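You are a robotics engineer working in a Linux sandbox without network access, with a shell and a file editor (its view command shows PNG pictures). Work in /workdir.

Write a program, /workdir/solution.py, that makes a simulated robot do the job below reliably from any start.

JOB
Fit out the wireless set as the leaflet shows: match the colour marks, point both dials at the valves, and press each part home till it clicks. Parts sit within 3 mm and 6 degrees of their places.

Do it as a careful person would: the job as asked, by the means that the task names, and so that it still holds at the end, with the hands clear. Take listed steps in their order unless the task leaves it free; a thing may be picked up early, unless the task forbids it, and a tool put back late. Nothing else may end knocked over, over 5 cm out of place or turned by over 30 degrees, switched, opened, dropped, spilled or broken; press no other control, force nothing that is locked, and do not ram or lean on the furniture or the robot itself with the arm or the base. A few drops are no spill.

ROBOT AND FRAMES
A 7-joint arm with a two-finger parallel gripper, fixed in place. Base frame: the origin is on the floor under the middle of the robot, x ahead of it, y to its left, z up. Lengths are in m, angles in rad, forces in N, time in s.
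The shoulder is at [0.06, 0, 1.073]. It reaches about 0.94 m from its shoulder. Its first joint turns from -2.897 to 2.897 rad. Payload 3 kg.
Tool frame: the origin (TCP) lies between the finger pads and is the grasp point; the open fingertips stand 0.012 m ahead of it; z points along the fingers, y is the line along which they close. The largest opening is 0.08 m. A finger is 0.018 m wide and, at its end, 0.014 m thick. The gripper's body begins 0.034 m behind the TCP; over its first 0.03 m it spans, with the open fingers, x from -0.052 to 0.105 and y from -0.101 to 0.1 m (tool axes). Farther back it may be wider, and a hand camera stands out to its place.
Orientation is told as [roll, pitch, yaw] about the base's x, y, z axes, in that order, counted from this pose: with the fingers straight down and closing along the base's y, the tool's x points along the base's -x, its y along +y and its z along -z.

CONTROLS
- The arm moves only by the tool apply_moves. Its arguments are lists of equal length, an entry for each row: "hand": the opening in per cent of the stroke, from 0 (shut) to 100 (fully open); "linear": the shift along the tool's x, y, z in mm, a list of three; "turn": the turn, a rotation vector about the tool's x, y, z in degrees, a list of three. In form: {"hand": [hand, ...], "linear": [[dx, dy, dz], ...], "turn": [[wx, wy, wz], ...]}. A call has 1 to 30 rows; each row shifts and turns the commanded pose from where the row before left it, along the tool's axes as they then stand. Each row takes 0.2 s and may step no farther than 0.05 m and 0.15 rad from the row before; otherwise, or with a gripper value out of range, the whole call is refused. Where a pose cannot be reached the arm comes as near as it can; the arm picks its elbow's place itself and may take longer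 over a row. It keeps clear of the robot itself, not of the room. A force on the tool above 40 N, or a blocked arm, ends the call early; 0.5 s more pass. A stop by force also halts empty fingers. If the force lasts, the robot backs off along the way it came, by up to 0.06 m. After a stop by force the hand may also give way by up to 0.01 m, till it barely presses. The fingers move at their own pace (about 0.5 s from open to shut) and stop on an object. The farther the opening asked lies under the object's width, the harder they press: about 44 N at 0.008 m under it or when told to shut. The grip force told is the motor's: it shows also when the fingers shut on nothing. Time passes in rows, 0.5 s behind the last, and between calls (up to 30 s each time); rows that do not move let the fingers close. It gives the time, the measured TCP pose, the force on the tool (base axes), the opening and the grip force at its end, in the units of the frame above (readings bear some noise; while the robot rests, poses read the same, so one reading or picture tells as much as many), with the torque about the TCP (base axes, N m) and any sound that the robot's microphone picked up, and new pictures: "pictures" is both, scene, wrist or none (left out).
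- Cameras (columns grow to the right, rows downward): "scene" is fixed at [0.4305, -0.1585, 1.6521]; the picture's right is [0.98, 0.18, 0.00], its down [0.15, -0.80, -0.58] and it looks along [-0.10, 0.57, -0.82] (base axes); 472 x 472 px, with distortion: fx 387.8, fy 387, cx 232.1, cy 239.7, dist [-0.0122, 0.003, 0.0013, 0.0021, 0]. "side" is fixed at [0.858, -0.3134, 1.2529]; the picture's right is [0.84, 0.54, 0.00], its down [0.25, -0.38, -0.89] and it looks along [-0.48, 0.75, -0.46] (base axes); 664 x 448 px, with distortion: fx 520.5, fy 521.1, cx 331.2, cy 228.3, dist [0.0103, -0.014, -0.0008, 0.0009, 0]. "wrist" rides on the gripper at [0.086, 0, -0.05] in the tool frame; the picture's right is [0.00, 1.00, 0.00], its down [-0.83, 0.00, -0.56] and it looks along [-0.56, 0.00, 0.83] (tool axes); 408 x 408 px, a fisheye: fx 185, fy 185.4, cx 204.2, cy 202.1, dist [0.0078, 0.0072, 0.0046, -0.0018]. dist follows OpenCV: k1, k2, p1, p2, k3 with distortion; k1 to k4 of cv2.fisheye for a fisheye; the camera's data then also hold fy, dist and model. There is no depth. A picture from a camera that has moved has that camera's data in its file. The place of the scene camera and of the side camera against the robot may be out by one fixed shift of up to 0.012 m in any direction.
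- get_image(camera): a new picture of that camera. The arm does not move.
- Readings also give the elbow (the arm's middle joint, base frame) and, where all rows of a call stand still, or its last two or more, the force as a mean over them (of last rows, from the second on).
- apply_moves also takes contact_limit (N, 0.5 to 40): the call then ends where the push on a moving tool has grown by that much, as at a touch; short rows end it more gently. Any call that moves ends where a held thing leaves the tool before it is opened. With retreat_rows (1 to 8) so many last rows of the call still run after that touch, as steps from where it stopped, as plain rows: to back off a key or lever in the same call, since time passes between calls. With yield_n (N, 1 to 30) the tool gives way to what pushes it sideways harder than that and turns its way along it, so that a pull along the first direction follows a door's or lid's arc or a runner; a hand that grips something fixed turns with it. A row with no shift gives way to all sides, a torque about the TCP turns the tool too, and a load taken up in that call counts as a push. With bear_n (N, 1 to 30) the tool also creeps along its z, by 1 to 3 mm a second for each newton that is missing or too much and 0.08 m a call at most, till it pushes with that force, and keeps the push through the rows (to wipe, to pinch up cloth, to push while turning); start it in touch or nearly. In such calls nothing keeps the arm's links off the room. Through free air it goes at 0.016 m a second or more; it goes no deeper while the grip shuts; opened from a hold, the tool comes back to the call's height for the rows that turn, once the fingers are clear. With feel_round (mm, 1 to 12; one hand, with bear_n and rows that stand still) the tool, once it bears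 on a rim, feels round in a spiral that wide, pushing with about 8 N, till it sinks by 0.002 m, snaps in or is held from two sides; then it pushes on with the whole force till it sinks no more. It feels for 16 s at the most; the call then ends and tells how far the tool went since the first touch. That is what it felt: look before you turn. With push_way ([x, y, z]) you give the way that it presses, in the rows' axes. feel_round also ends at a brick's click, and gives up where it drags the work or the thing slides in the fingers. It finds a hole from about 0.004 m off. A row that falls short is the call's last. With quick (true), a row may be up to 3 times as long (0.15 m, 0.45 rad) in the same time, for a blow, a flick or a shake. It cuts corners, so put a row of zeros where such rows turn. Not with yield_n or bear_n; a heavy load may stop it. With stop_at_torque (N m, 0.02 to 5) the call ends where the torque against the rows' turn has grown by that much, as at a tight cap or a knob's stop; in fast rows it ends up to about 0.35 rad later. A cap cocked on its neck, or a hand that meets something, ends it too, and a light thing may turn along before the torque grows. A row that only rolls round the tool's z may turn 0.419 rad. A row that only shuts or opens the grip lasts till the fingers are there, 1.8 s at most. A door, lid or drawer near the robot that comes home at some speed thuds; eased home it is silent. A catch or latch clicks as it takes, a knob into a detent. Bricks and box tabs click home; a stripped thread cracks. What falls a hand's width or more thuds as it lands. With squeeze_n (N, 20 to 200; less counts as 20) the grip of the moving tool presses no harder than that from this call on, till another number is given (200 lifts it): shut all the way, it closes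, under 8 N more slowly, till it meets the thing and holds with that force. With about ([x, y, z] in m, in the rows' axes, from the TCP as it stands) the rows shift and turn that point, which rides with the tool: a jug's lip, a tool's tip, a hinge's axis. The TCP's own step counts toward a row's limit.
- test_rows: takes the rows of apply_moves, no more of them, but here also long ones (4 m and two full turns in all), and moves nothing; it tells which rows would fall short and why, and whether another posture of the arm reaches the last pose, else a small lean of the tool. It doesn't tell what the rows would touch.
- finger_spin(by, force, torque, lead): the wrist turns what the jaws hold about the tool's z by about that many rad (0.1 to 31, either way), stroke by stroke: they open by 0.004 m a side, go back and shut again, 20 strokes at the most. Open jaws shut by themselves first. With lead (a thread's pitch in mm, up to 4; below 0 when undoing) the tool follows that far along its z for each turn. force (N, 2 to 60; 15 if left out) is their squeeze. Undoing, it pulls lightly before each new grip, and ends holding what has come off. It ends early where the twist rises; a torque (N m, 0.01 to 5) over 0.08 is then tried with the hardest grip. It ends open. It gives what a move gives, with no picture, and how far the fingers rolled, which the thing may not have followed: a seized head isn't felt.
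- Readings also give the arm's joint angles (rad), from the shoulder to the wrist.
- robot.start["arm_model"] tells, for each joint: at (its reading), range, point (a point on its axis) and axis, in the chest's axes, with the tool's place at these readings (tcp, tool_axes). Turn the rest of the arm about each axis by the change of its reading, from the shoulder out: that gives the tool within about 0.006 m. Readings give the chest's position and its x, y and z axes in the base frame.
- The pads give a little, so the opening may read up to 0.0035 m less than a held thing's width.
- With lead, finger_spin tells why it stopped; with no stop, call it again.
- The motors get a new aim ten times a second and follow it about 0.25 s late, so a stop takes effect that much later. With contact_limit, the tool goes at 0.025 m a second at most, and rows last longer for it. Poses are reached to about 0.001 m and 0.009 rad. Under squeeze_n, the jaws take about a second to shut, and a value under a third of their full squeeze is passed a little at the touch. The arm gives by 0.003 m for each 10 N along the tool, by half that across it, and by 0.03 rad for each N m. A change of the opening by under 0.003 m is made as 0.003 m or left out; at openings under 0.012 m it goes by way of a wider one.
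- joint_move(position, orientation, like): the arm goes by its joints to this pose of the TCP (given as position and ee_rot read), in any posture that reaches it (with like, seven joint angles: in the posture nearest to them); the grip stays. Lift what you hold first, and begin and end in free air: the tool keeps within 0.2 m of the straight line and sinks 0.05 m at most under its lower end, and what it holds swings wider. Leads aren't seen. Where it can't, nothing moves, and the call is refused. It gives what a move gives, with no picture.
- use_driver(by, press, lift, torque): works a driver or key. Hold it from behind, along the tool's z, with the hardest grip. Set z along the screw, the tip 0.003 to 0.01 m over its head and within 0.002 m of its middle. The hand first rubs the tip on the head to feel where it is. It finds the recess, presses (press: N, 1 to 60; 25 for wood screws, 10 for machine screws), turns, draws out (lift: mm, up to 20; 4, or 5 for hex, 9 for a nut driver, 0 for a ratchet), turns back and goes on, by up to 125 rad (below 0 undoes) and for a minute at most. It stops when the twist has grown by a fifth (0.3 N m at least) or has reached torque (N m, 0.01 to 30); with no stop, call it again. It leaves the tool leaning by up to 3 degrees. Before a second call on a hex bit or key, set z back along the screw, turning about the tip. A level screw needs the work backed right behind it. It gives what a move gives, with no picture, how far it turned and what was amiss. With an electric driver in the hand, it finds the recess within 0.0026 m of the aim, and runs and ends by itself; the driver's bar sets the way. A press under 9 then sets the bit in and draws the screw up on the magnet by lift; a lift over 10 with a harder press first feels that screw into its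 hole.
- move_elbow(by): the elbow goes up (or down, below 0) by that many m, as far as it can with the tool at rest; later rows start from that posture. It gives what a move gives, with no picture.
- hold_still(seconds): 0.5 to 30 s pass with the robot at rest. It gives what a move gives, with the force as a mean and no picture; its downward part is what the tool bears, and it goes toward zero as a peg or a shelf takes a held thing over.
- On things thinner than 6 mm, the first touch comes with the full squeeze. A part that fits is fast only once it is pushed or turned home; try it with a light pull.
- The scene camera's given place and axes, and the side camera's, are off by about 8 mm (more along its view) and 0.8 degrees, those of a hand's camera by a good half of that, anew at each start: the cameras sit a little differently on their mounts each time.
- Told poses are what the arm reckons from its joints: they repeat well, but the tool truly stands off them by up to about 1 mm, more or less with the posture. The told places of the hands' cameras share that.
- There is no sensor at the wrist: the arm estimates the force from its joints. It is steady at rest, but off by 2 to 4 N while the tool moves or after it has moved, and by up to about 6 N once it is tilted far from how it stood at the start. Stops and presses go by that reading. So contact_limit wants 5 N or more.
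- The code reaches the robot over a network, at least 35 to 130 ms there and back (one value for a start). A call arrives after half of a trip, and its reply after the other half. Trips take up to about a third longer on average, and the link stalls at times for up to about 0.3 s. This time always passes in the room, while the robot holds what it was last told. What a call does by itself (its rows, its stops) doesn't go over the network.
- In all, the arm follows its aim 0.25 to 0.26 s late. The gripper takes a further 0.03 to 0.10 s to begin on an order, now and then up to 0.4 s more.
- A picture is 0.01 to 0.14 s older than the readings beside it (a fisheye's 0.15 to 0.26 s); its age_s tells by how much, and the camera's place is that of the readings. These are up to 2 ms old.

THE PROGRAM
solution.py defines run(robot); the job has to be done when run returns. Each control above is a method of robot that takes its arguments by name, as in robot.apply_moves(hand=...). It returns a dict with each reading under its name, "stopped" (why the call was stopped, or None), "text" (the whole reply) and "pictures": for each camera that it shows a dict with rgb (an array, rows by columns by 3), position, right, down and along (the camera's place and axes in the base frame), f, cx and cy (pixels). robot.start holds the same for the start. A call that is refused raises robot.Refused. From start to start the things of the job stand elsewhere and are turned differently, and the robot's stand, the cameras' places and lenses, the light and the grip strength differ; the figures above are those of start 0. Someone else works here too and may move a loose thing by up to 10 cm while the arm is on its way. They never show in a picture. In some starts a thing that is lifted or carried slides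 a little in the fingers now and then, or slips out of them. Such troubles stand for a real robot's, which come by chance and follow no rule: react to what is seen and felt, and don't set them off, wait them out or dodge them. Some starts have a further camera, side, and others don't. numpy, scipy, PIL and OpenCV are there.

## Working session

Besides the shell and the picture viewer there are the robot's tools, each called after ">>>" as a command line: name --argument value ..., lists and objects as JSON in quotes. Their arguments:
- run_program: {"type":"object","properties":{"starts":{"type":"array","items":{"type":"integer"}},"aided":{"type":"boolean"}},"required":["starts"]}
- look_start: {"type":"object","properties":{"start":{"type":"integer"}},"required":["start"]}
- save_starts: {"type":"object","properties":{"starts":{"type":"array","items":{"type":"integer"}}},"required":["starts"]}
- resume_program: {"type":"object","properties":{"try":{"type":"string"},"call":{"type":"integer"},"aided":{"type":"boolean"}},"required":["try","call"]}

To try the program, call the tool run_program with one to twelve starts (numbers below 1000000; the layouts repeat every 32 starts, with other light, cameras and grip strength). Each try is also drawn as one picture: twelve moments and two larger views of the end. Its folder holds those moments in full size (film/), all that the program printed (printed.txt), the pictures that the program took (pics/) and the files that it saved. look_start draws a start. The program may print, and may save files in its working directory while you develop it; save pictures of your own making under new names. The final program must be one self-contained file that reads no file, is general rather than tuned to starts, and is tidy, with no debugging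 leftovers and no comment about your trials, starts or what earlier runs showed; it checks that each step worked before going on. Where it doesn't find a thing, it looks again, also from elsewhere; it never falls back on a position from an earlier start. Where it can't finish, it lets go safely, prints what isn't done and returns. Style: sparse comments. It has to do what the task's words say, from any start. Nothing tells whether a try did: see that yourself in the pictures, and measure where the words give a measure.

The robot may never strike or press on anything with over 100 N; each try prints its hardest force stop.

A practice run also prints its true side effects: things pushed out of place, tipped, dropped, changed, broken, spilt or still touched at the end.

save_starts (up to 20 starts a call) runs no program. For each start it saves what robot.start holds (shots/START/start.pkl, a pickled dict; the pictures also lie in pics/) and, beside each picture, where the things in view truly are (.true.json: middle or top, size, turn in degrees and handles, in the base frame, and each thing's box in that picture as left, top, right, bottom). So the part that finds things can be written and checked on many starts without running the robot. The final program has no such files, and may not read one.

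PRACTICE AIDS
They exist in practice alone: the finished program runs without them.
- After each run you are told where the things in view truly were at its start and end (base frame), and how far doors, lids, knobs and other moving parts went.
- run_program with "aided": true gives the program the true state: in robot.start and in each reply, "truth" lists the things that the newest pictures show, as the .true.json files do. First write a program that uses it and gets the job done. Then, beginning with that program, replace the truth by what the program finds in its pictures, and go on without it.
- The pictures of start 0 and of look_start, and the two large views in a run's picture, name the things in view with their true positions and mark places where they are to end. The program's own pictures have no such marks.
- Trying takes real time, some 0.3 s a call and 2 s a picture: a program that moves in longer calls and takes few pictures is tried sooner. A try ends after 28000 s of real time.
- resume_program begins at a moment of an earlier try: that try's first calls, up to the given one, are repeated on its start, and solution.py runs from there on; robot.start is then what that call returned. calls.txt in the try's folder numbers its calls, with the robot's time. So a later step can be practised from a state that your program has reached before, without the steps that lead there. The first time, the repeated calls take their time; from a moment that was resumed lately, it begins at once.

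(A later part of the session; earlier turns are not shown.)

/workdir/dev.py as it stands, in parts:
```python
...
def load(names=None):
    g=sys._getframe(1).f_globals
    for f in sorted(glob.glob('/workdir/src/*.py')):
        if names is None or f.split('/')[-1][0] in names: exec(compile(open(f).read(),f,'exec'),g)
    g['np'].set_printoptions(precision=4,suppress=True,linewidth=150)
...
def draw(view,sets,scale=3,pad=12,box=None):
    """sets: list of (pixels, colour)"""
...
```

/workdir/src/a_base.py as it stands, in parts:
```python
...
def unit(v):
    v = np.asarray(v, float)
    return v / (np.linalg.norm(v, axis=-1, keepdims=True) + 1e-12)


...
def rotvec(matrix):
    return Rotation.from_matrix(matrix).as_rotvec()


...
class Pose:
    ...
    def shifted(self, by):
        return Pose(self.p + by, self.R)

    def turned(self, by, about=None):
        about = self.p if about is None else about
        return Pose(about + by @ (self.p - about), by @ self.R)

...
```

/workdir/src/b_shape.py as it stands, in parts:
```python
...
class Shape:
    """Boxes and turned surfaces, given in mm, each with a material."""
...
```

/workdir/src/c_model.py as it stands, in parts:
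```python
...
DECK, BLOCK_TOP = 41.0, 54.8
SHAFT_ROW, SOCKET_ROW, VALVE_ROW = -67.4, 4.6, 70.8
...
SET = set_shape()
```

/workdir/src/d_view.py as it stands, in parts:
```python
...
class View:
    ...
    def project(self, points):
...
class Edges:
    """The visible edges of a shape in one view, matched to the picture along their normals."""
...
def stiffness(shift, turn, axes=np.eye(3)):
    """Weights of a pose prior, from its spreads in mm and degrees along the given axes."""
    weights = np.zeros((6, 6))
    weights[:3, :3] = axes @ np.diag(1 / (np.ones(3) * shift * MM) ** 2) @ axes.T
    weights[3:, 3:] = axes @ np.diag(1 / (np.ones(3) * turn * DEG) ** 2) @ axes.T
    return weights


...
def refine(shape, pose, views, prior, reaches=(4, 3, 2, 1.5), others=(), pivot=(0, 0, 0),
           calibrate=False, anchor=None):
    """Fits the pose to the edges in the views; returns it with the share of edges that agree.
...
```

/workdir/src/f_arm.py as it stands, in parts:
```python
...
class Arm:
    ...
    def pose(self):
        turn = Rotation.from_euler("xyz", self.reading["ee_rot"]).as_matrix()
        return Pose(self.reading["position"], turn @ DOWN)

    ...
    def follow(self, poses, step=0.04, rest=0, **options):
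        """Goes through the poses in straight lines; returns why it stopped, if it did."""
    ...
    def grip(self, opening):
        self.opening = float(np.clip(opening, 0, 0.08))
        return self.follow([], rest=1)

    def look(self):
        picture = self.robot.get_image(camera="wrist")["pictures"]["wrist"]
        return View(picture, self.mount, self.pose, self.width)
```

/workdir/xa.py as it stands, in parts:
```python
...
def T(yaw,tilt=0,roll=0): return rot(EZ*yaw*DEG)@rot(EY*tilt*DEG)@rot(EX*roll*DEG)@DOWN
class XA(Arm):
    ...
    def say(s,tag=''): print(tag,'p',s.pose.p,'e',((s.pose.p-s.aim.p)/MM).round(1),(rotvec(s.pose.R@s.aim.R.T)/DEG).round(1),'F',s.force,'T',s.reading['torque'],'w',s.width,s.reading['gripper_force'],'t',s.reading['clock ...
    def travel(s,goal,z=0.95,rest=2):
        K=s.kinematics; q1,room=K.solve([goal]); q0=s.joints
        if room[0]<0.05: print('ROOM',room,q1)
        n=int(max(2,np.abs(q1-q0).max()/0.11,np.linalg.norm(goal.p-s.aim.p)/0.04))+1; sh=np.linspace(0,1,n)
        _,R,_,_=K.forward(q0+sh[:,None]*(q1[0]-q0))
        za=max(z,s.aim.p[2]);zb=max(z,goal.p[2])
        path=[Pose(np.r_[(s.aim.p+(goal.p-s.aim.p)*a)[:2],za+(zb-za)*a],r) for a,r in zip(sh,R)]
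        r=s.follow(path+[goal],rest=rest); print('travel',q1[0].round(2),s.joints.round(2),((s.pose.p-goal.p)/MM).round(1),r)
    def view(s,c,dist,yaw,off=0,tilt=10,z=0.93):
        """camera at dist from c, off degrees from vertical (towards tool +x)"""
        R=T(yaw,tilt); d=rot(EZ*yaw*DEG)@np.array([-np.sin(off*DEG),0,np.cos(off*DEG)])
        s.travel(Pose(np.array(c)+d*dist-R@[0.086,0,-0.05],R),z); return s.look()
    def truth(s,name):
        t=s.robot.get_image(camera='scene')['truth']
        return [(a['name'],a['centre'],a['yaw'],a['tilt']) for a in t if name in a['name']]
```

```bash
cd /workdir && cat src/d_view.py src/f_arm.py
```

```text
# ---------------------------------------------------------------- pictures

def hand_shape(opening):
    shape = Shape().box("white", (0, 0, -70), (56, 210, 70))
    for side in (-1, 1):
        inner = opening / MM / 2
        shape.box("black", (0, side * (inner + 7.5), 0), (20, 15, 26))
        shape.box("white", (0, side * (inner + 15), -14), (22, 16, 16))
        shape.box("white", (0, side * (inner + 17), -30), (24, 24, 22))
    return shape


class View:
    """A picture with its camera; mount is the correction to the camera's told place."""

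    def __init__(self, picture, mount=None, tool=None, opening=0.08):
        self.data, self.rgb = picture, picture["rgb"]
        u, _, v = np.linalg.svd(np.array([picture[k] for k in ("right", "down", "along")]).T)
        self.told = Pose(picture["position"], u @ v)
        self.mount = Pose() if mount is None else mount
        self.tool, self.hand = tool, hand_shape(opening)
        self.fisheye = picture["model"] == "fisheye"
        self.focal = np.array([picture["f"], picture["fy"]])
        self.middle = np.array([picture["cx"], picture["cy"]])
        self.image = self.rgb.astype(np.float32) / 150

    @property
    def pose(self):
        return self.told @ self.mount

    def bend(self, theta):
        k, square = self.data["dist"], theta * theta
        return 1 + square * (k[0] + square * (k[1] + square * (k[2] + square * k[3])))

    def project(self, points):
        pose = self.pose
        local = (points - pose.p) @ pose.R
        flat, z = local[..., :2], local[..., 2:]
        if self.fisheye:
            radius = np.hypot(flat[..., :1], flat[..., 1:]) + 1e-12
            theta = np.minimum(np.arctan2(radius, z), 1.5)
            return flat * (theta * self.bend(theta) / radius) * self.focal + self.middle
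        flat = flat / np.maximum(z, 1e-3)
        square = np.minimum((flat * flat).sum(-1, keepdims=True), 2)
        k = self.data["dist"]
        return flat * (1 + square * (k[0] + square * k[1])) * self.focal + self.middle

    def rays(self, pixels):
        flat = (pixels - self.middle) / self.focal
        radius = theta = np.linalg.norm(flat, axis=-1, keepdims=True) + 1e-12
        if not self.fisheye:
            return unit(np.concatenate([flat, np.ones_like(radius)], -1)) @ self.pose.R.T
        for _ in range(5):
            theta = radius / self.bend(np.minimum(theta, 1.5))
        return np.concatenate([flat / radius * np.sin(theta), np.cos(theta)], -1) @ self.pose.R.T

    def sees(self, points):
        pixels, size = self.project(points), np.array(self.rgb.shape[1::-1])
        inside = ((pixels > 3) & (pixels < size - 4)).all(1)
        if self.fisheye:
            inside &= np.linalg.norm(pixels - self.middle, axis=1) < size[0] / 2 - 2
        return inside & ~self.hidden(points, self.hand, self.tool) if self.tool else inside

    def hidden(self, points, shape, pose, slack=0.8 * MM):
        eye = pose.inv()(self.pose.p)
        sight = pose.inv()(points) - eye
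        return shape.cast(eye, unit(sight))[0] < np.linalg.norm(sight, axis=1) - slack


def sample(image, pixels):
    """Bilinear look-up at an array of pixels with two leading axes."""
    return cv2.remap(image, pixels.astype(np.float32), None, cv2.INTER_LINEAR,
                     borderMode=cv2.BORDER_REPLICATE)


class Edges:
    """The visible edges of a shape in one view, matched to the picture along their normals."""

    def __init__(self, view, shape, pose, others=()):
        eye = pose.inv()(view.pose.p)
        points, tangents = shape.outline(eye)
        sight = points - eye
        across = unit(np.cross(sight, tangents))
        world = pose(points)
        good = view.sees(world) & ~view.hidden(world, shape, pose)
        good &= np.abs((unit(sight) * tangents).sum(1)) < 0.95
        for other, at in others:
            good &= ~view.hidden(world, other, at, 2 * MM)
        sight, across = sight[good], across[good]
        apart = np.linalg.norm(sight, axis=1, keepdims=True) * 0.9 / view.focal[0]
        sides = [shape.cast(eye, unit(sight + s * apart * across))[1] for s in (-1, 1)]
        self.view, self.points, self.across, self.sides = view, points[good], across, sides
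        self.index = np.flatnonzero(good)
        self.tangents = tangents[good]
        self.change = TINT[np.maximum(sides[1], 0)] - TINT[np.maximum(sides[0], 0)]
        self.plain = np.linalg.norm(self.change, axis=1) < 0.45

    def match(self, pose, reach):
        """Finds the nearest fitting edge within reach pixels; sets found and weight."""
        view, world = self.view, pose(self.points)
        at = view.project(world)
        along = unit(view.project(world + self.tangents @ pose.R.T * 1e-4) - at)
        normal = along[:, ::-1] * [1, -1]
        sideways = view.project(world + self.across @ pose.R.T * 1e-4) - at
        self.normal = normal = normal * np.sign((normal * sideways).sum(1, keepdims=True))
        self.found, self.weight = at, np.zeros(len(at))
        if not len(at):
            return
        offsets = np.arange(-reach - 1, reach + 1.01, 0.25)
        line = at[:, None] + offsets[None, :, None] * normal[:, None]
        profile = sum(sample(view.image, line + s * along[:, None]) for s in (-0.7, 0, 0.7)) / 3
        slope = (profile[:, 6:] - profile[:, :-6]) / 1.5
        strength = np.where(self.plain[:, None], np.linalg.norm(slope, axis=2),
                            np.einsum("nkc,nc->nk", slope, unit(self.change)))
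        offsets = offsets[4:-4]
        before, peak, after = strength[:, :-2], strength[:, 1:-1], strength[:, 2:]
        merit = np.where((peak >= before) & (peak > after), np.maximum(peak, 0), 0)
        best = (np.sqrt(merit) * np.exp(-0.5 * (offsets / (0.8 * reach)) ** 2)).argmax(1)
        rows = np.arange(len(at))
        before, peak, after, merit = (a[rows, best] for a in (before, peak, after, merit))
        fine = 0.125 * (after - before) / np.maximum(2 * peak - before - after, 1e-6)
        self.found = at + normal * (offsets[best] + np.clip(fine, -0.125, 0.125))[:, None]
        self.weight = np.clip((merit - 0.03) / 0.15, 0, 1) * np.where(self.plain, 0.3, 1)

    def errors(self, pose):
        """Pixel errors, world points and the errors' gradients by those points."""
        world = pose(self.points)
        moved = self.view.project(world + np.vstack([np.zeros(3), np.eye(3)])[:, None] * 1e-5)
        offsets = ((moved - self.found) * self.normal).sum(2)
        return offsets[0], world, (offsets[1:] - offsets[0]).T / 1e-5


def stiffness(shift, turn, axes=np.eye(3)):
    """Weights of a pose prior, from its spreads in mm and degrees along the given axes."""
    weights = np.zeros((6, 6))
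    weights[:3, :3] = axes @ np.diag(1 / (np.ones(3) * shift * MM) ** 2) @ axes.T
    weights[3:, 3:] = axes @ np.diag(1 / (np.ones(3) * turn * DEG) ** 2) @ axes.T
    return weights


FLAT = stiffness((30, 30, 0.05), (0.02, 0.02, 30))


def refine(shape, pose, views, prior, reaches=(4, 3, 2, 1.5), others=(), pivot=(0, 0, 0),
           calibrate=False, anchor=None):
    """Fits the pose to the edges in the views; returns it with the share of edges that agree.

    With calibrate, the views' common mount is fitted too."""
    anchor, mount, share = anchor or pose, views[0].mount, 0.0
    size = 12 if calibrate else 6
    weights = np.zeros((12, 12))
    weights[:6, :6], weights[6:, 6:] = prior, stiffness((5, 5, 12), 0.6)
    for reach in reaches:
        rows, errors, trust, clear = [], [], [], []
        for view in views:
            edges = Edges(view, shape, pose, others)
            edges.match(pose, reach)
            error, world, slope = edges.errors(pose)
            eye = view.pose
            rows.append(np.c_[slope, np.cross(world - pose(pivot), slope),
                              -slope @ eye.R, -np.cross(world - eye.p, slope) @ eye.R])
            errors.append(error), trust.append(edges.weight), clear.append(~edges.plain)
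        rows = np.vstack(rows)[:, :size]
        errors, trust, clear = (np.concatenate(a) for a in (errors, trust, clear))
        if clear.sum() < 8:
            return pose, 0.0
        off = np.r_[pose(pivot) - anchor(pivot), rotvec(pose.R @ anchor.R.T),
                    mount.p, rotvec(mount.R)][:size]
        step, hold = np.zeros(size), weights[:size, :size]
        for _ in range(6):
            w = trust / (1 + ((errors + rows @ step) / (0.3 * reach)) ** 2)
            step = -np.linalg.solve(rows.T @ (rows * w[:, None]) + hold,
                                    rows.T @ (w * errors) + hold @ off)
        pose = pose.turned(rot(step[3:6]), pose(pivot)).shifted(step[:3])
        if calibrate:
            better = mount @ Pose(step[6:9], rot(step[9:]))
            mount.p, mount.R = better.p, better.R
        share = np.mean(((np.abs(errors + rows @ step) < 0.8) & (trust > 0.2))[clear])
    return pose, share


def plan_view(view, xs, ys, z):
    """The picture laid onto a level plane, with the mask of what it shows."""
    points = np.stack(np.broadcast_arrays(xs[None, :], ys[:, None], z), -1)
    seen = view.sees(points.reshape(-1, 3)).reshape(points.shape[:2])
    return sample(view.image, view.project(points)) * seen[..., None], seen


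def find_set(view, table, near=None):
    """The set's pose by its pattern of colour marks, with the strength of the match."""
    cell, centre, span = 4 * MM, (0.2, 0.0), 1.1
    if near is not None:
        cell, centre, span = 2 * MM, near.p[:2], 0.26
    xs, ys = (np.arange(c - span, c + span, cell) for c in centre)
    plan = plan_view(view, xs, ys, table + DECK * MM)[0].astype(np.float32)
    ticks = np.arange(-round(0.2 / cell), round(0.2 / cell) + 1) * cell
    grid = np.stack(np.broadcast_arrays(ticks[None, :], ticks[:, None], -2.0), -1)
    material = SET.cast(2 * EZ, unit(grid.reshape(-1, 3)))[1].reshape(grid.shape[:2])
    pattern = TINT[np.maximum(material, 0)].astype(np.float32)

    def contrast(image):
        image = np.dstack([image.mean(2), 2 * (image[..., 0] - image[..., 1]),
                           2 * (image[..., 1] - image[..., 2])])
        return cv2.GaussianBlur(image, (0, 0), 1) - cv2.GaussianBlur(image, (0, 0), 0.02 / cell)

    plan, pattern, best = contrast(plan), contrast(pattern), (-1.0, None)
    pattern *= ndimage.binary_dilation(material >= 0, iterations=2)[..., None]
    facing = 0 if near is None else rotvec(near.R)[2] / DEG
    for turn in np.arange(0, 360, 4.0) if near is None else facing + np.arange(-5, 5.1, 1):
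        spin = cv2.getRotationMatrix2D((len(ticks) // 2,) * 2, -turn, 1)
        match = cv2.matchTemplate(plan, cv2.warpAffine(pattern, spin, pattern.shape[:2]),
                                  cv2.TM_CCORR)
        energy = cv2.boxFilter((plan * plan).sum(2), -1, (int(0.28 / cell),) * 2, normalize=False)
        half = len(ticks) // 2
        match /= np.sqrt((energy[half:-half, half:-half] + 20) * (pattern * pattern).sum())
        row, column = np.unravel_index(match.argmax(), match.shape)
        if match[row, column] > best[0]:
            where = (xs[column + half], ys[row + half], table)
            best = match[row, column], Pose(where, rot(EZ * turn * DEG))
    return best[1], best[0]


# ---------------------------------------------------------------- the arm

class Kinematics:
    def __init__(self, start):
        model = start["arm_model"]
        chest = Pose(start["chest position"], np.array(start["chest axes"]).T)
        self.zero = np.array(model["at"])
        self.low, self.high = np.array(model["range"]).T
        self.points, self.axes = chest(model["point"]), unit(model["axis"] @ chest.R.T)
        self.tool = chest @ Pose(model["tcp"], np.array(model["tool_axes"]).T)
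        self.shoulder = self.points[1]

    def forward(self, q):
        """Tool places and axes, joint places and axes, for an array of postures."""
        R, t = np.broadcast_to(np.eye(3), (len(q), 3, 3)), np.zeros((len(q), 3))
        points, axes = [], []
        for point, axis, turn in zip(self.points, self.axes, (q - self.zero).T[..., None, None]):
            points.append(R @ point + t), axes.append(R @ axis)
            cross = np.cross(np.eye(3), axis)
            R = R @ (np.eye(3) + np.sin(turn) * cross + (1 - np.cos(turn)) * (cross @ cross))
            t = points[-1] - R @ point
        return R @ self.tool.p + t, R @ self.tool.R, np.stack(points, 1), np.stack(axes, 1)

    def solve(self, poses, seeds=None):
        """Elbow-up postures for the poses and their room to the nearest limit (< 0: no way)."""
        p, R = np.array([a.p for a in poses]), np.array([a.R for a in poses])
        if seeds is None:
            q = np.tile([0, 0.4, 0, 1.9, 0, 1.1, 0.0], (len(p), 1))
            wrist = p - 0.2 * R[:, :, 2] - self.shoulder
            q[:, 0] = np.arctan2(wrist[:, 1], wrist[:, 0])
            _, now, _, axes = self.forward(q)
            change = R @ now.transpose(0, 2, 1)
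            twist = Rotation.from_matrix(change).as_quat()
            q[:, 6] = 2 * np.arctan2((twist[:, :3] * axes[:, 6]).sum(1), twist[:, 3])
        else:
            q = np.array(seeds, float)
        for step in range(24):
            at, now, points, axes = self.forward(q)
            error = np.c_[p - at, 0.3 * rotvec(R @ now.transpose(0, 2, 1))]
            J = np.concatenate([np.cross(axes, at[:, None] - points), 0.3 * axes], 2)
            back = J @ np.linalg.inv(J.transpose(0, 2, 1) @ J + 1e-4 * np.eye(6))
            wish = -0.5 * q * (np.arange(7) == 2) * (step < 18)
            error -= np.einsum("nj,nji->ni", wish, J)
            move = wish + np.einsum("nji,ni->nj", back, error)
            q += move / np.maximum(1, np.abs(move).max(1, keepdims=True) / 0.4)
            q[:, 3] = np.maximum(q[:, 3], 0.55)
        if seeds is None:
            middle = (self.low[6] + self.high[6]) / 2
            q[:, 6] = (q[:, 6] - middle + np.pi) % (2 * np.pi) + middle - np.pi
        room = np.minimum(np.minimum(q - self.low, self.high - q).min(1), q[:, 3] - 0.55)
        return q, np.where(np.linalg.norm(error, axis=1) < MM, room, -1.0)


class Arm:
    def __init__(self, robot):
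        self.robot, self.reading = robot, robot.start
        self.kinematics = Kinematics(robot.start)
        self.aim, self.opening = self.pose, 0.08
        self.mount = Pose()
        self.heard = ""

    @property
    def pose(self):
        turn = Rotation.from_euler("xyz", self.reading["ee_rot"]).as_matrix()
        return Pose(self.reading["position"], turn @ DOWN)

    @property
    def joints(self):
        return np.array(self.reading["joint angles"])

    @property
    def width(self):
        return self.reading["width"]

    @property
    def force(self):
        return np.array(self.reading["ft_force"])

    def follow(self, poses, step=0.04, rest=0, **options):
        """Goes through the poses in straight lines; returns why it stopped, if it did."""
        path = [self.aim]
        for goal in poses:
            last = path[-1]
            count = int(np.ceil(max(np.linalg.norm(goal.p - last.p) / step, 1e-3,
                                    np.linalg.norm(rotvec(goal.R @ last.R.T)) / 0.14)))
            path += [last.towards(goal, (i + 1) / count) for i in range(count)]
        path += [path[-1]] * rest
        rows = [a.inv() @ b for a, b in zip(path, path[1:])]
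        self.heard = ""
        for first in range(0, len(rows), 30):
            batch = rows[first:first + 30]
            self.reading = self.robot.apply_moves(
                hand=[float(self.opening / 0.08 * 100)] * len(batch),
                linear=[(row.p / MM).tolist() for row in batch],
                turn=[(rotvec(row.R) / DEG).tolist() for row in batch], **options)
            self.heard += self.reading["text"]
            self.aim = path[first + len(batch)]
            if self.reading["stopped"]:
                self.aim = self.pose
                return self.reading["stopped"]
        return None

    def grip(self, opening):
        self.opening = float(np.clip(opening, 0, 0.08))
        return self.follow([], rest=1)

    def look(self):
        picture = self.robot.get_image(camera="wrist")["pictures"]["wrist"]
        return View(picture, self.mount, self.pose, self.width)
```

```bash
cd /workdir && cat dev.py mont.py xa.py tr.py fitset.py t2.py t3.py solution.py
```

```text
import glob,json,sys,pickle,time
def load(names=None):
    g=sys._getframe(1).f_globals
    for f in sorted(glob.glob('/workdir/src/*.py')):
        if names is None or f.split('/')[-1][0] in names: exec(compile(open(f).read(),f,'exec'),g)
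    g['np'].set_printoptions(precision=4,suppress=True,linewidth=150)
import numpy as np, cv2
from mont import mont
def picture(f):
    d=json.load(open(f.replace('.png','.json'))); d['rgb']=cv2.imread(f)[...,::-1].copy(); return d
def draw(view,sets,scale=3,pad=12,box=None):
    """sets: list of (pixels, colour)"""
    P=np.vstack([s[0] for s in sets]+[np.zeros((0,2))])
    if box is None:
        if not len(P): P=np.array([[204,204.]])
        lo=np.maximum(P.min(0)-pad,0).astype(int);hi=np.minimum(P.max(0)+pad,view.rgb.shape[1::-1]).astype(int)
    else: lo,hi=np.array(box[:2]),np.array(box[2:])
    im=cv2.resize(view.rgb[lo[1]:hi[1],lo[0]:hi[0],::-1],None,fx=scale,fy=scale,interpolation=cv2.INTER_CUBIC)
    for px,c in sets:
        for u in ((px-lo+.5)*scale-.5).round().astype(int): cv2.circle(im,(int(u[0]),int(u[1])),1 if scale>3 else 0,c,-1)
    return im
import sys,cv2,numpy as np
def mont(files,out,cols=3,scale=1.0,crop=None):
    ims=[]
    for f in files:
        a=cv2.imread(f) if isinstance(f,str) else f
        if crop: a=a[crop[1]:crop[3],crop[0]:crop[2]]
        a=cv2.resize(a,None,fx=scale,fy=scale,interpolation=cv2.INTER_CUBIC)
        if isinstance(f,str): cv2.putText(a,f.split('/')[-1][:3],(2,12),0,0.45,(0,255,255),1)
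        ims.append(a)
    h=max(a.shape[0] for a in ims);w=max(a.shape[1] for a in ims)
    cols=min(cols,len(ims)); W=np.zeros((h*((len(ims)+cols-1)//cols),w*cols,3),np.uint8)
    for i,a in enumerate(ims): W[i//cols*h:i//cols*h+a.shape[0],i%cols*w:i%cols*w+a.shape[1]]=a
    cv2.imwrite(out,W)
if __name__=='__main__':
    import glob
    d=glob.glob('runs/'+sys.argv[1]+'*')[0]; sc=float(sys.argv[2]); cols=int(sys.argv[3]); crop=None; fs=[]
    for a in sys.argv[4:]:
        if ',' in a: crop=[int(x) for x in a.split(',')]
        else: fs+=sorted(glob.glob(f'{d}/pics/{a}*.png'))
    mont(fs,'v/a.png',cols,sc,crop)
from dev import *
load('abcdf')
def T(yaw,tilt=0,roll=0): return rot(EZ*yaw*DEG)@rot(EY*tilt*DEG)@rot(EX*roll*DEG)@DOWN
class XA(Arm):
    def extra(s): return [l[:150] for l in s.heard.split('\n') if l.split(':')[0] not in ('clock','position','ee_rot','ft_force','torque','width','gripper_force','joint angles','elbow','chest position','chest axes',"joints allow a turn about the tool's z of",'stops so far')]
    def say(s,tag=''): print(tag,'p',s.pose.p,'e',((s.pose.p-s.aim.p)/MM).round(1),(rotvec(s.pose.R@s.aim.R.T)/DEG).round(1),'F',s.force,'T',s.reading['torque'],'w',s.width,s.reading['gripper_force'],'t',s.reading['clock'],s.extra())
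    def travel(s,goal,z=0.95,rest=2):
        K=s.kinematics; q1,room=K.solve([goal]); q0=s.joints
        if room[0]<0.05: print('ROOM',room,q1)
        n=int(max(2,np.abs(q1-q0).max()/0.11,np.linalg.norm(goal.p-s.aim.p)/0.04))+1; sh=np.linspace(0,1,n)
        _,R,_,_=K.forward(q0+sh[:,None]*(q1[0]-q0))
        za=max(z,s.aim.p[2]);zb=max(z,goal.p[2])
        path=[Pose(np.r_[(s.aim.p+(goal.p-s.aim.p)*a)[:2],za+(zb-za)*a],r) for a,r in zip(sh,R)]
        r=s.follow(path+[goal],rest=rest); print('travel',q1[0].round(2),s.joints.round(2),((s.pose.p-goal.p)/MM).round(1),r)
    def view(s,c,dist,yaw,off=0,tilt=10,z=0.93):
        """camera at dist from c, off degrees from vertical (towards tool +x)"""
        R=T(yaw,tilt); d=rot(EZ*yaw*DEG)@np.array([-np.sin(off*DEG),0,np.cos(off*DEG)])
        s.travel(Pose(np.array(c)+d*dist-R@[0.086,0,-0.05],R),z); return s.look()
    def truth(s,name):
        t=s.robot.get_image(camera='scene')['truth']
        return [(a['name'],a['centre'],a['yaw'],a['tilt']) for a in t if name in a['name']]
import json,glob,pickle
def truth(s):
    out=[]
    for f in sorted(glob.glob(f'shots/{s}/pics/*.true.json')):
        for t in json.load(open(f))['things']:
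            if not any(t['name']==o['name'] and t.get('centre')==o.get('centre') for o in out): out.append(t)
    return out
from dev import *
load('abcd')
from scipy.optimize import least_squares
NOM=Pose([0.086,0,-0.05],np.array([[0,1,0],[-.8266,0,-.5628],[-.5628,0,.8266]]).T)
def wrist(f,mount):
    v=View(picture(f),mount); v.tool=v.told@NOM.inv(); return v
P0=dict(top=39,W=320,D=200,sy=10,x0=-123,x1=-69,x2=-14,x3=39,x4=85,x5=130,mw=34,ml=54,bw=18,bl=40,bh=12,pin=10,hr=2.2,br=4.5,vy=75,vp=62,vr=26,ro=18.5,ri=15,rh=12,ky=-63,kx=52,dx=120,dy=-63,sh=14,dh=16,sr=2.5,nr=5.5,nh=2)
def chassis(P):
    globals().update(P); s=Shape(3.0137)
    s.box('black',(0,0,top/2),(W,D,top))
    for x,c in zip((x0,x1,x2,x3,x4,x5),'red yellow green brass white white'.split()):
        s.box(c,(x,sy,top),(mw,ml,.2)); s.box('brown',(x,sy,top+bh/2),(bw,bl,bh))
        for y in(-pin,pin): s.turned((x,sy+y,top+bh+.1),[(br,0,'brass'),(hr,0,'hole'),(0,0)])
    for i,c in enumerate('white blue white orange white'.split()):
        s.turned(((i-2)*vp,vy,top+.1),[(vr,0,c),(ro,0,'hole'),(ro,rh,'silver'),(ri,rh,'hole'),(ri,0,c),(0,0)])
    for x,y,h in((-dx,dy,dh),(-kx,ky,sh),(0,ky,sh),(kx,ky,sh),(dx,dy,dh)):
        s.turned((x,y,top),[(nr,nh,'silver'),(sr,nh,'brass'),(sr,h,'brass'),(0,h)])
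    return s
def fitparams(make,P,views,poses,mount,free,dof,reaches=(4,3,2,1.5,1.5),fitmount=True):
    """poses: one Pose per view (shared objects allowed); dof: function(pose, vector)->pose"""
    P=dict(P); uniq=list({id(p):p for p in poses}.values()); nd=dof.n
    for reach in reaches:
        sh=make(P); E=[Edges(v,sh,p) for v,p in zip(views,poses)]
        for e,p in zip(E,poses): e.match(p,reach)
        # derivative of the sample points by parameters
        dP=[]
        for k in free:
            s2=make({**P,k:P[k]+1e-4}); d=[]
            for e,p in zip(E,poses):
                q=s2.outline(p.inv()(e.view.pose.p))[0]; q0=sh.outline(p.inv()(e.view.pose.p))[0]
                d.append((q[e.index]-e.points)/1e-4 if len(q)==len(q0) else None)
            if any(a is None for a in d):
                d=[a if a is not None else 0*e.points for a,e in zip(d,E)]
            dP.append(d)
        J=[];r=[];w=[]
        for i,(e,p) in enumerate(zip(E,poses)):
            er,X,g=e.errors(p); c=e.view.pose
            Jp=np.zeros((len(er),nd*len(uniq))); k=[id(u) for u in uniq].index(id(p))
            for j in range(nd): Jp[:,k*nd+j]=((dof(p,np.eye(nd)[j]*1e-6)(e.points)-X)*g).sum(1)/1e-6
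            J.append(np.c_[np.array([((d[i]@p.R.T)*g).sum(1) for d in dP]).T.reshape(len(er),-1),Jp,-g@c.R*fitmount,-np.cross(X-c.p,g)@c.R*fitmount]); r.append(er); w.append(e.weight)
        J=np.vstack(J);r=np.concatenate(r);w=np.concatenate(w); x=np.zeros(J.shape[1])
        for it in range(8):
            ww=w/(1+((r+J@x)/(reach/4))**2); x=-np.linalg.solve(J.T@(J*ww[:,None])+np.eye(len(x))*.3,J.T@(ww*r))
        for k,d in zip(free,x): P[k]+=d
        for k,u in enumerate(uniq): n=dof(u,x[len(free)+k*nd:][:nd]); u.p,u.R=n.p,n.R
        m=mount@Pose(x[-6:-3],rot(x[-3:])); mount.p,mount.R=m.p,m.R
        print(reach,len(r),np.median(abs(r[w>.5])).round(3),(w>.2).mean().round(2))
    return P
def planar(p,x): return Pose(p.p+[x[0],x[1],0],rot(EZ*x[2])@p.R)
planar.n=3
if __name__=='__main__':
    c=np.load('cal4.npy'); mount=Pose(c[:3],rot(c[3:]))
    fs=sorted(glob.glob('runs/006_start4/pics/*wrist.png'))[1:8]+sorted(glob.glob('runs/004_start4/pics/*wrist.png'))[1:5]
    V=[wrist(f,mount) for f in fs]
    pose=Pose([0.754,0.182,0.74],rot(-EZ*np.pi/2))
    P=fitparams(chassis,P0,V,[pose]*len(V),mount,['top'],planar,(8,6,4,3))
    P=fitparams(chassis,P,V,[pose]*len(V),mount,list(P0),planar)
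    print({k:round(float(v),1) for k,v in P.items()}); print(pose.p,rotvec(pose.R)/DEG,mount.p,rotvec(mount.R))
    pickle.dump((mount.p,mount.R),open('mount4.pkl','wb'))
    s=chassis(P); mont([draw(v,[(v.project(pose(Edges(v,s,pose).points)),(255,0,255))],3) for v in (V[0],V[3],V[9],V[10])],'v/a.png',2)
from fitset import *
mount=Pose(*pickle.load(open('mount4.pkl','rb')))
fs=sorted(glob.glob('runs/007*/pics/*wrist.png'))[1:]
V=[wrist(f,mount) for f in fs]
C=[(0.551,-0.037,0.748),(0.583,0.131,0.748),(0.441,0.134,0.748),(0.468,0.249,0.752),(0.569,0.313,0.75),(0.494,0.475,0.758)]
def crop(v,c,half,n=330):
    z=unit(np.array(c)-v.pose.p); x=unit(np.cross(z,EZ+0.01*EX)); y=np.cross(z,x); t=np.linspace(-half,half,n)
    return cv2.remap(v.rgb[...,::-1],v.project(np.array(c)+t[None,:,None]*x+t[:,None,None]*y).astype(np.float32),None,cv2.INTER_CUBIC)
if __name__=='__main__':
    ims=[crop(V[i*3+j],C[i],[.045,.035,.035,.035,.025,.055][i],280) for j in range(3) for i in range(6)]
    ims+=[crop(V[18],(0.712,0.398,0.791),.055,280),crop(V[18],(0.653,0.452,0.791),.055,280),crop(V[19],(0.752,0.524,0.791),.055,280),crop(V[19],(0.712,0.398,0.791),.055,280),crop(V[20],(0.786,-0.075,0.748),.045,280),crop(V[20],(0.845,-0.184,0.748),.045,280)]
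    mont(ims,'v/a.png',6)
from t2 import *
import io,contextlib
def pins(s,P):
    for y in(-9.5,9.5): s.turned((0,y,0),[(0,-P['pl'],'brass'),(P['pr']*.5,-P['pl'],'brass'),(P['pr'],-P['pl']+2,'brass'),(P['pr'],0,'brass')])
    return s
def link(P): return pins(Shape(1.0137).box('white',(0,0,P['h']/2),(P['t'],P['w'],P['h'])),P)
def coil(col):
    def f(P):
        s=pins(Shape(1.0137).box('black',(0,0,P['h']/2),(P['t'],P['w'],P['h'])),P);t=P['ct']/2
        return s.turned((0,0,P['c']),[(P['ri'],-t,'wood'),(P['rl'],-t,col),(P['R'],-t,col),(P['R'],t,col),(P['rl'],t,'wood'),(P['ri'],t,'brown'),(P['ri'],-t,'brown')],0)
    return f
def det(P):
    s=pins(Shape(1.0137).box('black',(0,0,P['h']/2),(P['t'],P['w'],P['h'])),P);a,b,r,g=P['a'],P['b'],P['r'],P['g']
    return s.turned((0,0,P['c']),[(0,-a,'brass'),(r,-a,'brass'),(r,-b,'brass'),(g,-b,'glass'),(g,b,'brass'),(r,b,'brass'),(r,a,'brass'),(0,a,'brass')],1)
def dial(P):
    s=Shape(1.0137).turned((0,0,0),[(0,0,'black'),(P['R'],0,'black'),(P['R'],P['h0'],'black'),(P['r'],P['h1'],'black'),(P['r'],P['h2'],'black'),(P['r2'],P['h'],'black'),(0,P['h'],'black')])
    return s.box('white',(0,P['y'],P['h']),(P['w'],P['l'],.2))
def knob(P): return Shape(1.0137).turned((0,0,0),[(0,0,'cream'),(P['R'],0,'cream'),(P['R'],P['h0'],'cream'),(P['r'],P['h1'],'cream'),(P['r'],P['h2'],'cream'),(P['r2'],P['h'],'cream'),(0,P['h'],'cream')])
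def valve(band,glass):
    return lambda P: Shape(1.0137).turned((0,0,0),[(0,0,'brown'),(P['r0'],0,'brown'),(P['r0'],P['h0'],'brown'),(P['r1'],P['h0'],band),(P['r1'],P['h1'],'brown'),(P['r2'],P['h1']+2,glass)]+[(P['b%d'%h],h,glass) for h in(34,42,50,58,65,71,76)]+[(3,P['top'],glass),(0,87,glass)])
def lying(c,yaw,mid,tilt=90):
    z=-np.array([np.cos(yaw*DEG)*np.sin(tilt*DEG),np.sin(yaw*DEG)*np.sin(tilt*DEG),-np.cos(tilt*DEG)]); y=unit(np.cross(z,EZ)); R=np.c_[np.cross(y,z),y,z]
    return Pose(np.array(c)-z*mid*MM,R)
def five(p,x): return Pose(p.p+x[:3],p.R@rot([x[3],x[4],0]))
five.n=5
ims=[]
def go(name,make,P,views,pose,dof=planar,fixed=()):
    with contextlib.redirect_stdout(io.StringIO()):
        P=fitparams(make,P,views,[pose]*len(views),mount,[],dof,(6,4,3),False)
        P=fitparams(make,P,views,[pose]*len(views),mount,[k for k in P if k not in fixed],dof,(3,2,2,1.5,1.5),False)
    print(name,{k:round(float(v),1) for k,v in P.items()},pose.p,pose.R[:,2]); s=make(P)
    for v in views[:3]:
        e=Edges(v,s,pose); ims.append(draw(v,[(v.project(pose(e.points)),(255,0,255))],3,5)[:300,:300])
pin=dict(pl=11,pr=2)
go('link',link,dict(h=25,t=16,w=34,**pin),V[6:9],lying(C[2],114,7))
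go('yellow',coil('yellow'),dict(h=14,t=16,w=34,c=36,R=23,ct=16,ri=11,rl=12.5,**pin),V[0:3],lying(C[0],81,24))
go('red',coil('red'),dict(h=14,t=16,w=34,c=34,R=21,ct=16,ri=11,rl=12.5,**pin),V[20:22],lying((0.786,-0.075,0.748),85,22))
go('green',coil('green'),dict(h=14,t=16,w=34,c=38,R=25,ct=16,ri=11,rl=12.5,**pin),V[20:22],lying((0.845,-0.184,0.748),-139,26))
go('det',det,dict(h=14,t=16,w=34,c=22.5,a=17,b=11,r=8.5,g=7.5,**pin),V[4:6],lying(C[1],73,10))
go('dial',dial,dict(R=25.5,h0=1.5,r=15,h1=6,h2=21,r2=13,h=24,y=6,w=3,l=14),V[9:12],Pose((0.468,0.249,0.74),rot(EZ*(144+90)*DEG)))
go('knob',knob,dict(R=12.5,h0=2,r=10.5,h1=4,h2=18,r2=7,h=21),V[12:15],Pose((0.569,0.313,0.74)))
VP=dict(r0=12.5,h0=15,r1=13.2,h1=22,r2=13,b34=14,b42=16.5,b50=19,b58=20,b65=18.5,b71=15,b76=10,top=81)
go('valve',valve('white','silver'),VP,V[15:18],lying(C[5],-12,43.5,84),five)
go('blue',valve('blue','blue_glass'),VP,V[18:20]+[wrist(glob.glob('runs/004*/pics/019_wrist.png')[0],mount)],Pose((0.712,0.398,0.7475)),planar,('r0','h0'))
mont(ims,'v/a.png',7)
import sys; sys.path.insert(0,'/workdir')
from xa import *
sys.stdout=open('log.txt','w',buffering=1)
def run(robot):
    x=XA(robot); t0=time.time()
    for c,d in [((0.551,-0.037,0.748),.12),((0.533,0.103,0.748),.1),((0.441,0.134,0.748),.1),((0.468,0.249,0.752),.11),((0.569,0.313,0.75),.1),((0.494,0.475,0.758),.14)]:
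        x.view(c,d,0,0,z=0.85); x.view(c,d,80,35,5,z=0.85); x.view(c,d,-70,50,-5,z=0.85)
    x.view((0.70,0.44,0.79),.2,30,40,0);x.view((0.70,0.44,0.79),.2,-30,30,0)
    x.view((0.79,-0.10,0.748),.16,-10,20,-10);x.view((0.79,-0.10,0.748),.16,-50,40,-10)
    x.view((0.88,0.18,0.9),.35,0,70,-25,z=1.0); x.view((0.88,0.18,0.9),.35,30,60,-25,z=1.0)
    print(time.time()-t0)
```

View /workdir/start0/pics/000_scene.png

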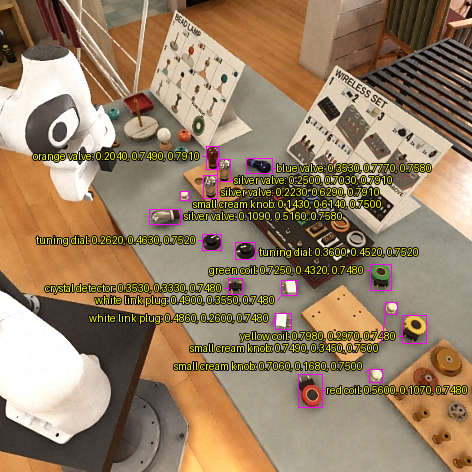

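```bash
cd /workdir && ls runs runs/007_start4/pics | head -80 && python3 mont.py 007 1.5 3 051 053 057 059 062 064
```

```text
runs:
003_start10
004_start4
005_start4
005_start9
006_start13
006_start4
006_start9
007_start4

runs/007_start4/pics:
000_scene.json
000_scene.png
000_side.json
000_side.png
000_wrist.json
000_wrist.png
002_wrist.json
002_wrist.png
005_wrist.json
005_wrist.png
008_wrist.json
008_wrist.png
010_wrist.json
010_wrist.png
013_wrist.json
013_wrist.png
016_wrist.json
016_wrist.png
018_wrist.json
018_wrist.png
021_wrist.json
021_wrist.png
024_wrist.json
024_wrist.png
026_wrist.json
026_wrist.png
029_wrist.json
029_wrist.png
032_wrist.json
032_wrist.png
034_wrist.json
034_wrist.png
037_wrist.json
037_wrist.png
040_wrist.json
040_wrist.png
042_wrist.json
042_wrist.png
045_wrist.json
045_wrist.png
048_wrist.json
048_wrist.png
051_wrist.json
051_wrist.png
053_wrist.json
053_wrist.png
057_wrist.json
057_wrist.png
059_wrist.json
059_wrist.png
062_wrist.json
062_wrist.png
064_wrist.json
064_wrist.png
```

View /workdir/v/a.png

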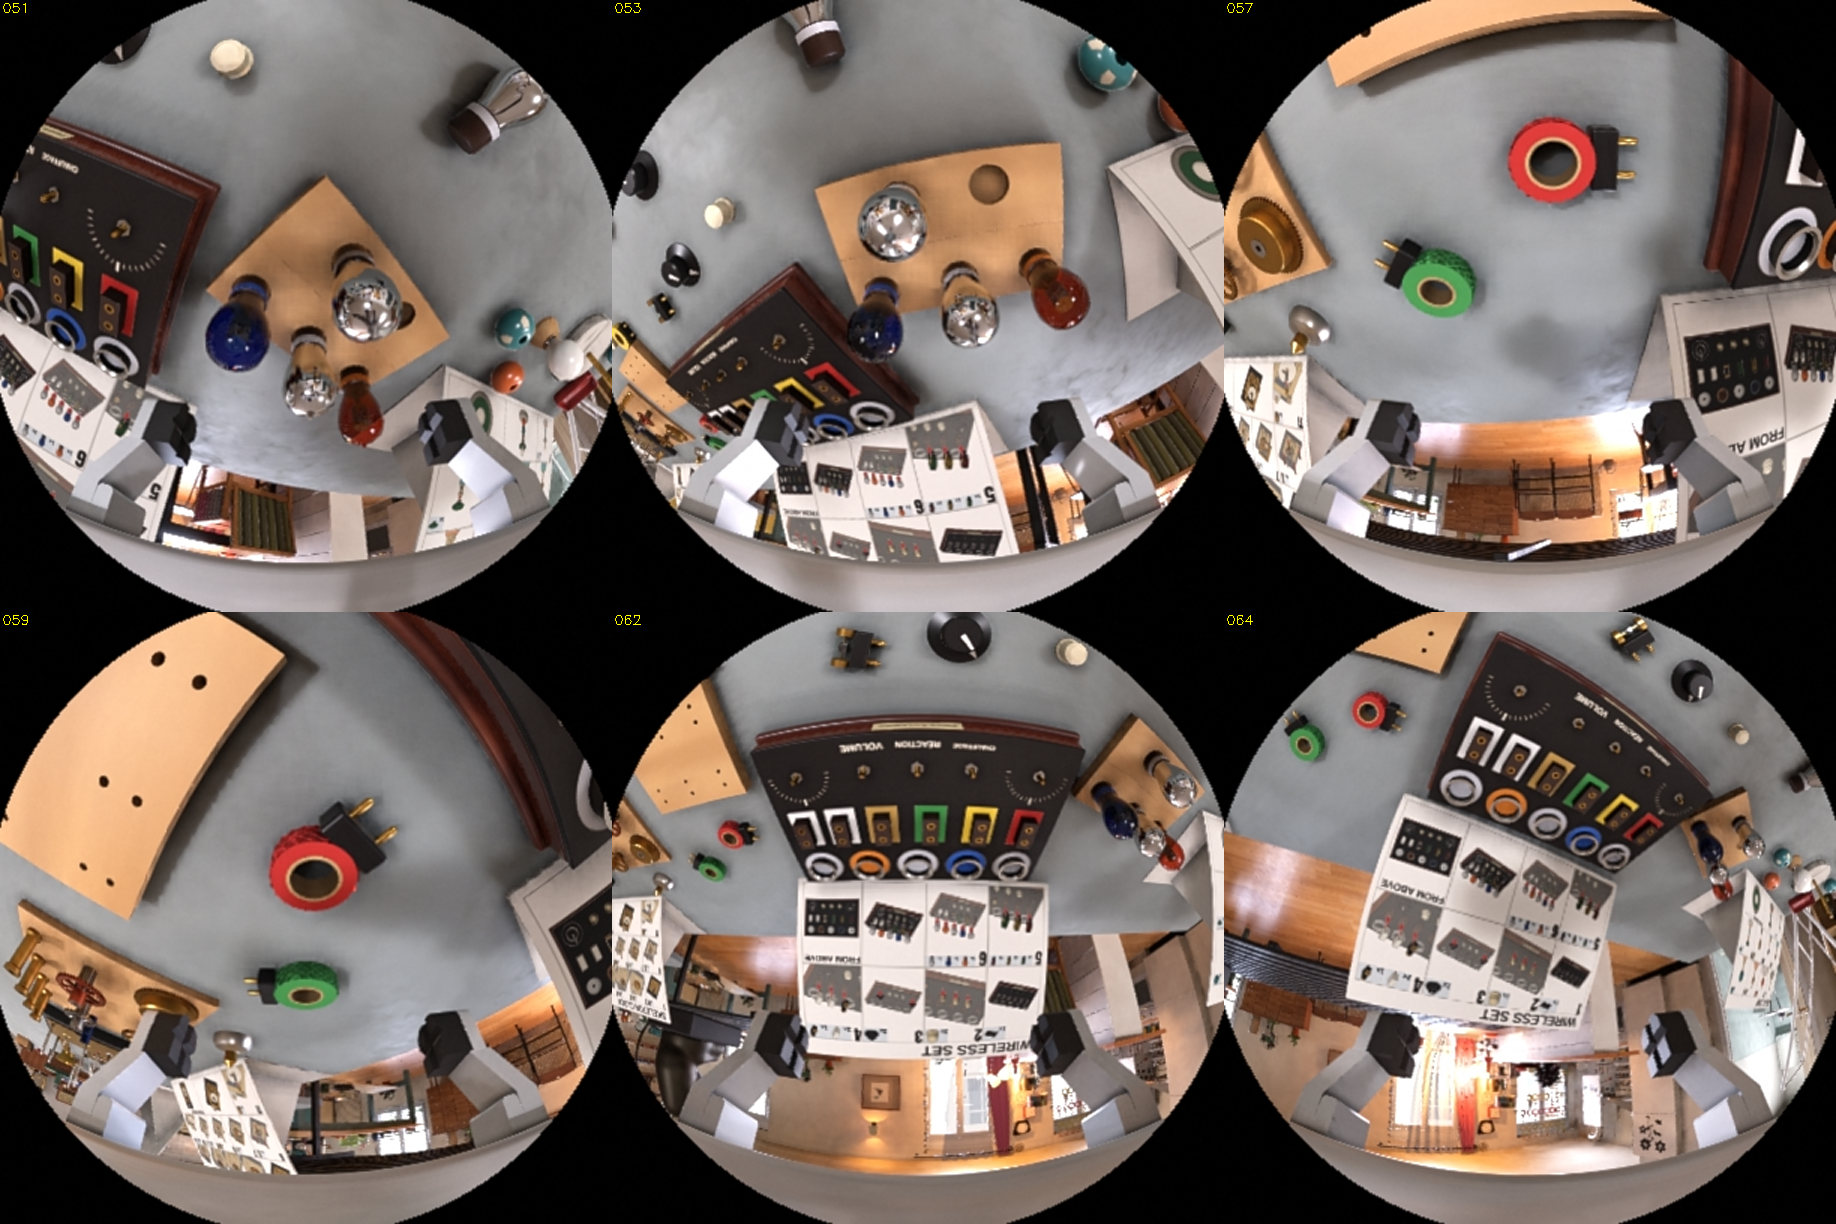

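```bash
cd /workdir && cat >> src/c_model.py <<'EOF'


def with_pins(shape):
    for y in (-9.5, 9.5):
        shape.turned((0, y, 0), [(0, -12, "brass"), (1.2, -12, "brass"), (2, -10, "brass"),
                                 (2, 0, "brass")])
    return shape


def coil_shape(colour, radius):
    shape = with_pins(Shape().box("black", (0, 0, 6.5), (16, 32, 13)))
    return shape.turned((0, 0, 12 + radius),
                        [(11.5, -8, "wood"), (13.3, -8, colour), (radius, -8, colour),
                         (radius, 8, colour), (13.3, 8, "wood"), (11.5, 8, "brown"),
                         (11.5, -8, "brown")], axis=0)


def detector_shape():
    shape = with_pins(Shape().box("black", (0, 0, 6.5), (16, 34, 13)))
    return shape.turned((0, 0, 21.4), [(0, -17, "brass"), (8.7, -17, "brass"), (8.7, -11, "brass"),
                                       (7.5, -11, "glass"), (7.5, 11, "brass"), (8.7, 11, "brass"),
                                       (8.7, 17, "brass"), (0, 17, "brass")], axis=1)


def round_shape(material, profile):
    return Shape().turned((0, 0, 0), [(radius, height, material) for radius, height in profile])


def valve_shape(band, glass):
    bulb = ((13.2, 27), (13.7, 34), (16.5, 42), (19, 50), (20, 58), (19.8, 65), (16, 71), (11, 76),
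            (3, 81), (0, 87))
    return Shape().turned((0, 0, 0), [(0, 0, "brown"), (13.1, 0, "brown"), (13.1, 17, "brown"),
                                      (14, 17, band), (14, 24.5, "brown")]
                          + [(radius, height, glass) for radius, height in bulb])


SHAPES = dict(
    knob=round_shape("cream", [(0, 0), (12.3, 0), (12.3, 4), (10.7, 5), (10.7, 18), (7, 21.5), (0, 21.5)]),
    dial=round_shape("black", [(0, 0), (26.7, 0), (26.7, 2.4), (16, 6), (16, 22.3), (14, 24.5), (0, 24.5)]
                     ).box("white", (0, 7, 24.5), (2.5, 14, 0.2)),
    link=with_pins(Shape().box("white", (0, 0, 12), (16, 34, 24))),
    detector=detector_shape(),
    red=coil_shape("red", 21), yellow=coil_shape("yellow", 23), green=coil_shape("green", 25),
    silver=valve_shape("white", "silver"), blue=valve_shape("blue", "blue_glass"),
    orange=valve_shape("orange", "orange_glass"))
EOF
cat > xb.py <<'EOF'
from xa import *
TAB=0.74
def lying(c,yaw,mid,tilt=90):
    z=-np.array([np.cos(yaw*DEG)*np.sin(tilt*DEG),np.sin(yaw*DEG)*np.sin(tilt*DEG),-np.cos(tilt*DEG)]); y=unit(np.cross(z,EZ)); R=np.c_[np.cross(y,z),y,z]
    return Pose(np.array(c)-z*mid*MM,R)
SET4=Pose((0.7588,0.1799,0.74),rot(-EZ*np.pi/2))
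class XB(XA):
    def __init__(s,robot):
        super().__init__(robot); s.mount=Pose(*pickle.load(open('/workdir/mount4.pkl','rb'))); s.k=0
    def save(s,im,name=None):
        s.k+=1; cv2.imwrite(name or 'm%02d.png'%s.k,im)
    def fit(s,shape,pose,views,prior=FLAT,reaches=(8,5,3,2,1.5),**k):
        p,sh=refine(shape,pose,views,prior,reaches,**k)
        print('fit',((p.p-pose.p)/MM).round(1),(rotvec(p.R@pose.R.T)/DEG).round(1),round(sh,2))
        v=views[-1]; s.save(draw(v,[(v.project(p(Edges(v,shape,p).points)),(255,0,255))],3,15))
        return p
    def go(s,p,**k):
        r=s.follow([p],**k); return r
    def settle(s,goal,n=2):
        s.follow([goal],rest=2)
        for i in range(n):
            e=goal.p-s.pose.p
            if np.linalg.norm(e)<0.3*MM: break
            s.follow([s.aim.shifted(e)],rest=2)
    def inhand(s,shape,part):
        v=s.look(); p=s.fit(shape,part,[v],stiffness((3,0.3,3),(1,5,1),s.pose.R),(5,3,2,1.5)); 
        return s.pose.inv()@p
    def steps(s,d,n,tag='',**k):
        for i in range(n):
            r=s.follow([s.aim.shifted(np.array(d)*MM)],rest=2,**k); s.say(tag)
            if r: break
EOF
cat > solution.py <<'EOF'
import sys; sys.path.insert(0,'/workdir')
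from xb import *
sys.stdout=open('log.txt','w',buffering=1)
def run(robot):
    x=XB(robot)
    v=[x.view(SET4((0,-.03,.04)),.16,0,10,0),x.view(SET4((0,-.03,.04)),.16,60,30,0)]
    S=x.fit(SET,SET4,v)
    print(S.p,rotvec(S.R)/DEG)
    for name,c,sx,off,h in [('knob',(0.569,0.313),-50,0,13),('dial',(0.468,0.249),-118,0,15)]:
        P=Pose((*c,TAB)); sh=SHAPES[name]
        P=x.fit(sh,P,[x.view(P((0,0,.01)),.11,0,20,0,z=.85)])
        G=Pose(P((0,0,h*MM)),T(0))
        x.travel(G.shifted(EZ*.04),.82); x.settle(G); x.say('pre')
        x.grip(0); x.follow([],rest=2); x.say('grip')
        rel=x.pose.inv()@P
        x.go(G.shifted(EZ*.08),rest=2); x.say('lift')
        rel=x.inhand(sh,x.pose@rel); print('rel',rel.p/MM)
        seat=S@Pose(np.array([sx,SHAFT_ROW+off,DECK])*MM)
        tool=Pose(seat.p-T(0)@rel.p,T(0))
        x.travel(tool.shifted(EZ*.03),.86); x.settle(tool.shifted(EZ*.016)); x.say('over'); print('seat tool',tool.p)
        x.look()
        x.steps((0,0,-1.5),16,'down')
        print(x.reading['text'])
        x.look(); print(x.truth(name))
        x.grip(.06); x.go(x.aim.shifted(EZ*.06),rest=2); x.look(); x.grip(.08)
EOF
```

```text
(no output)
```

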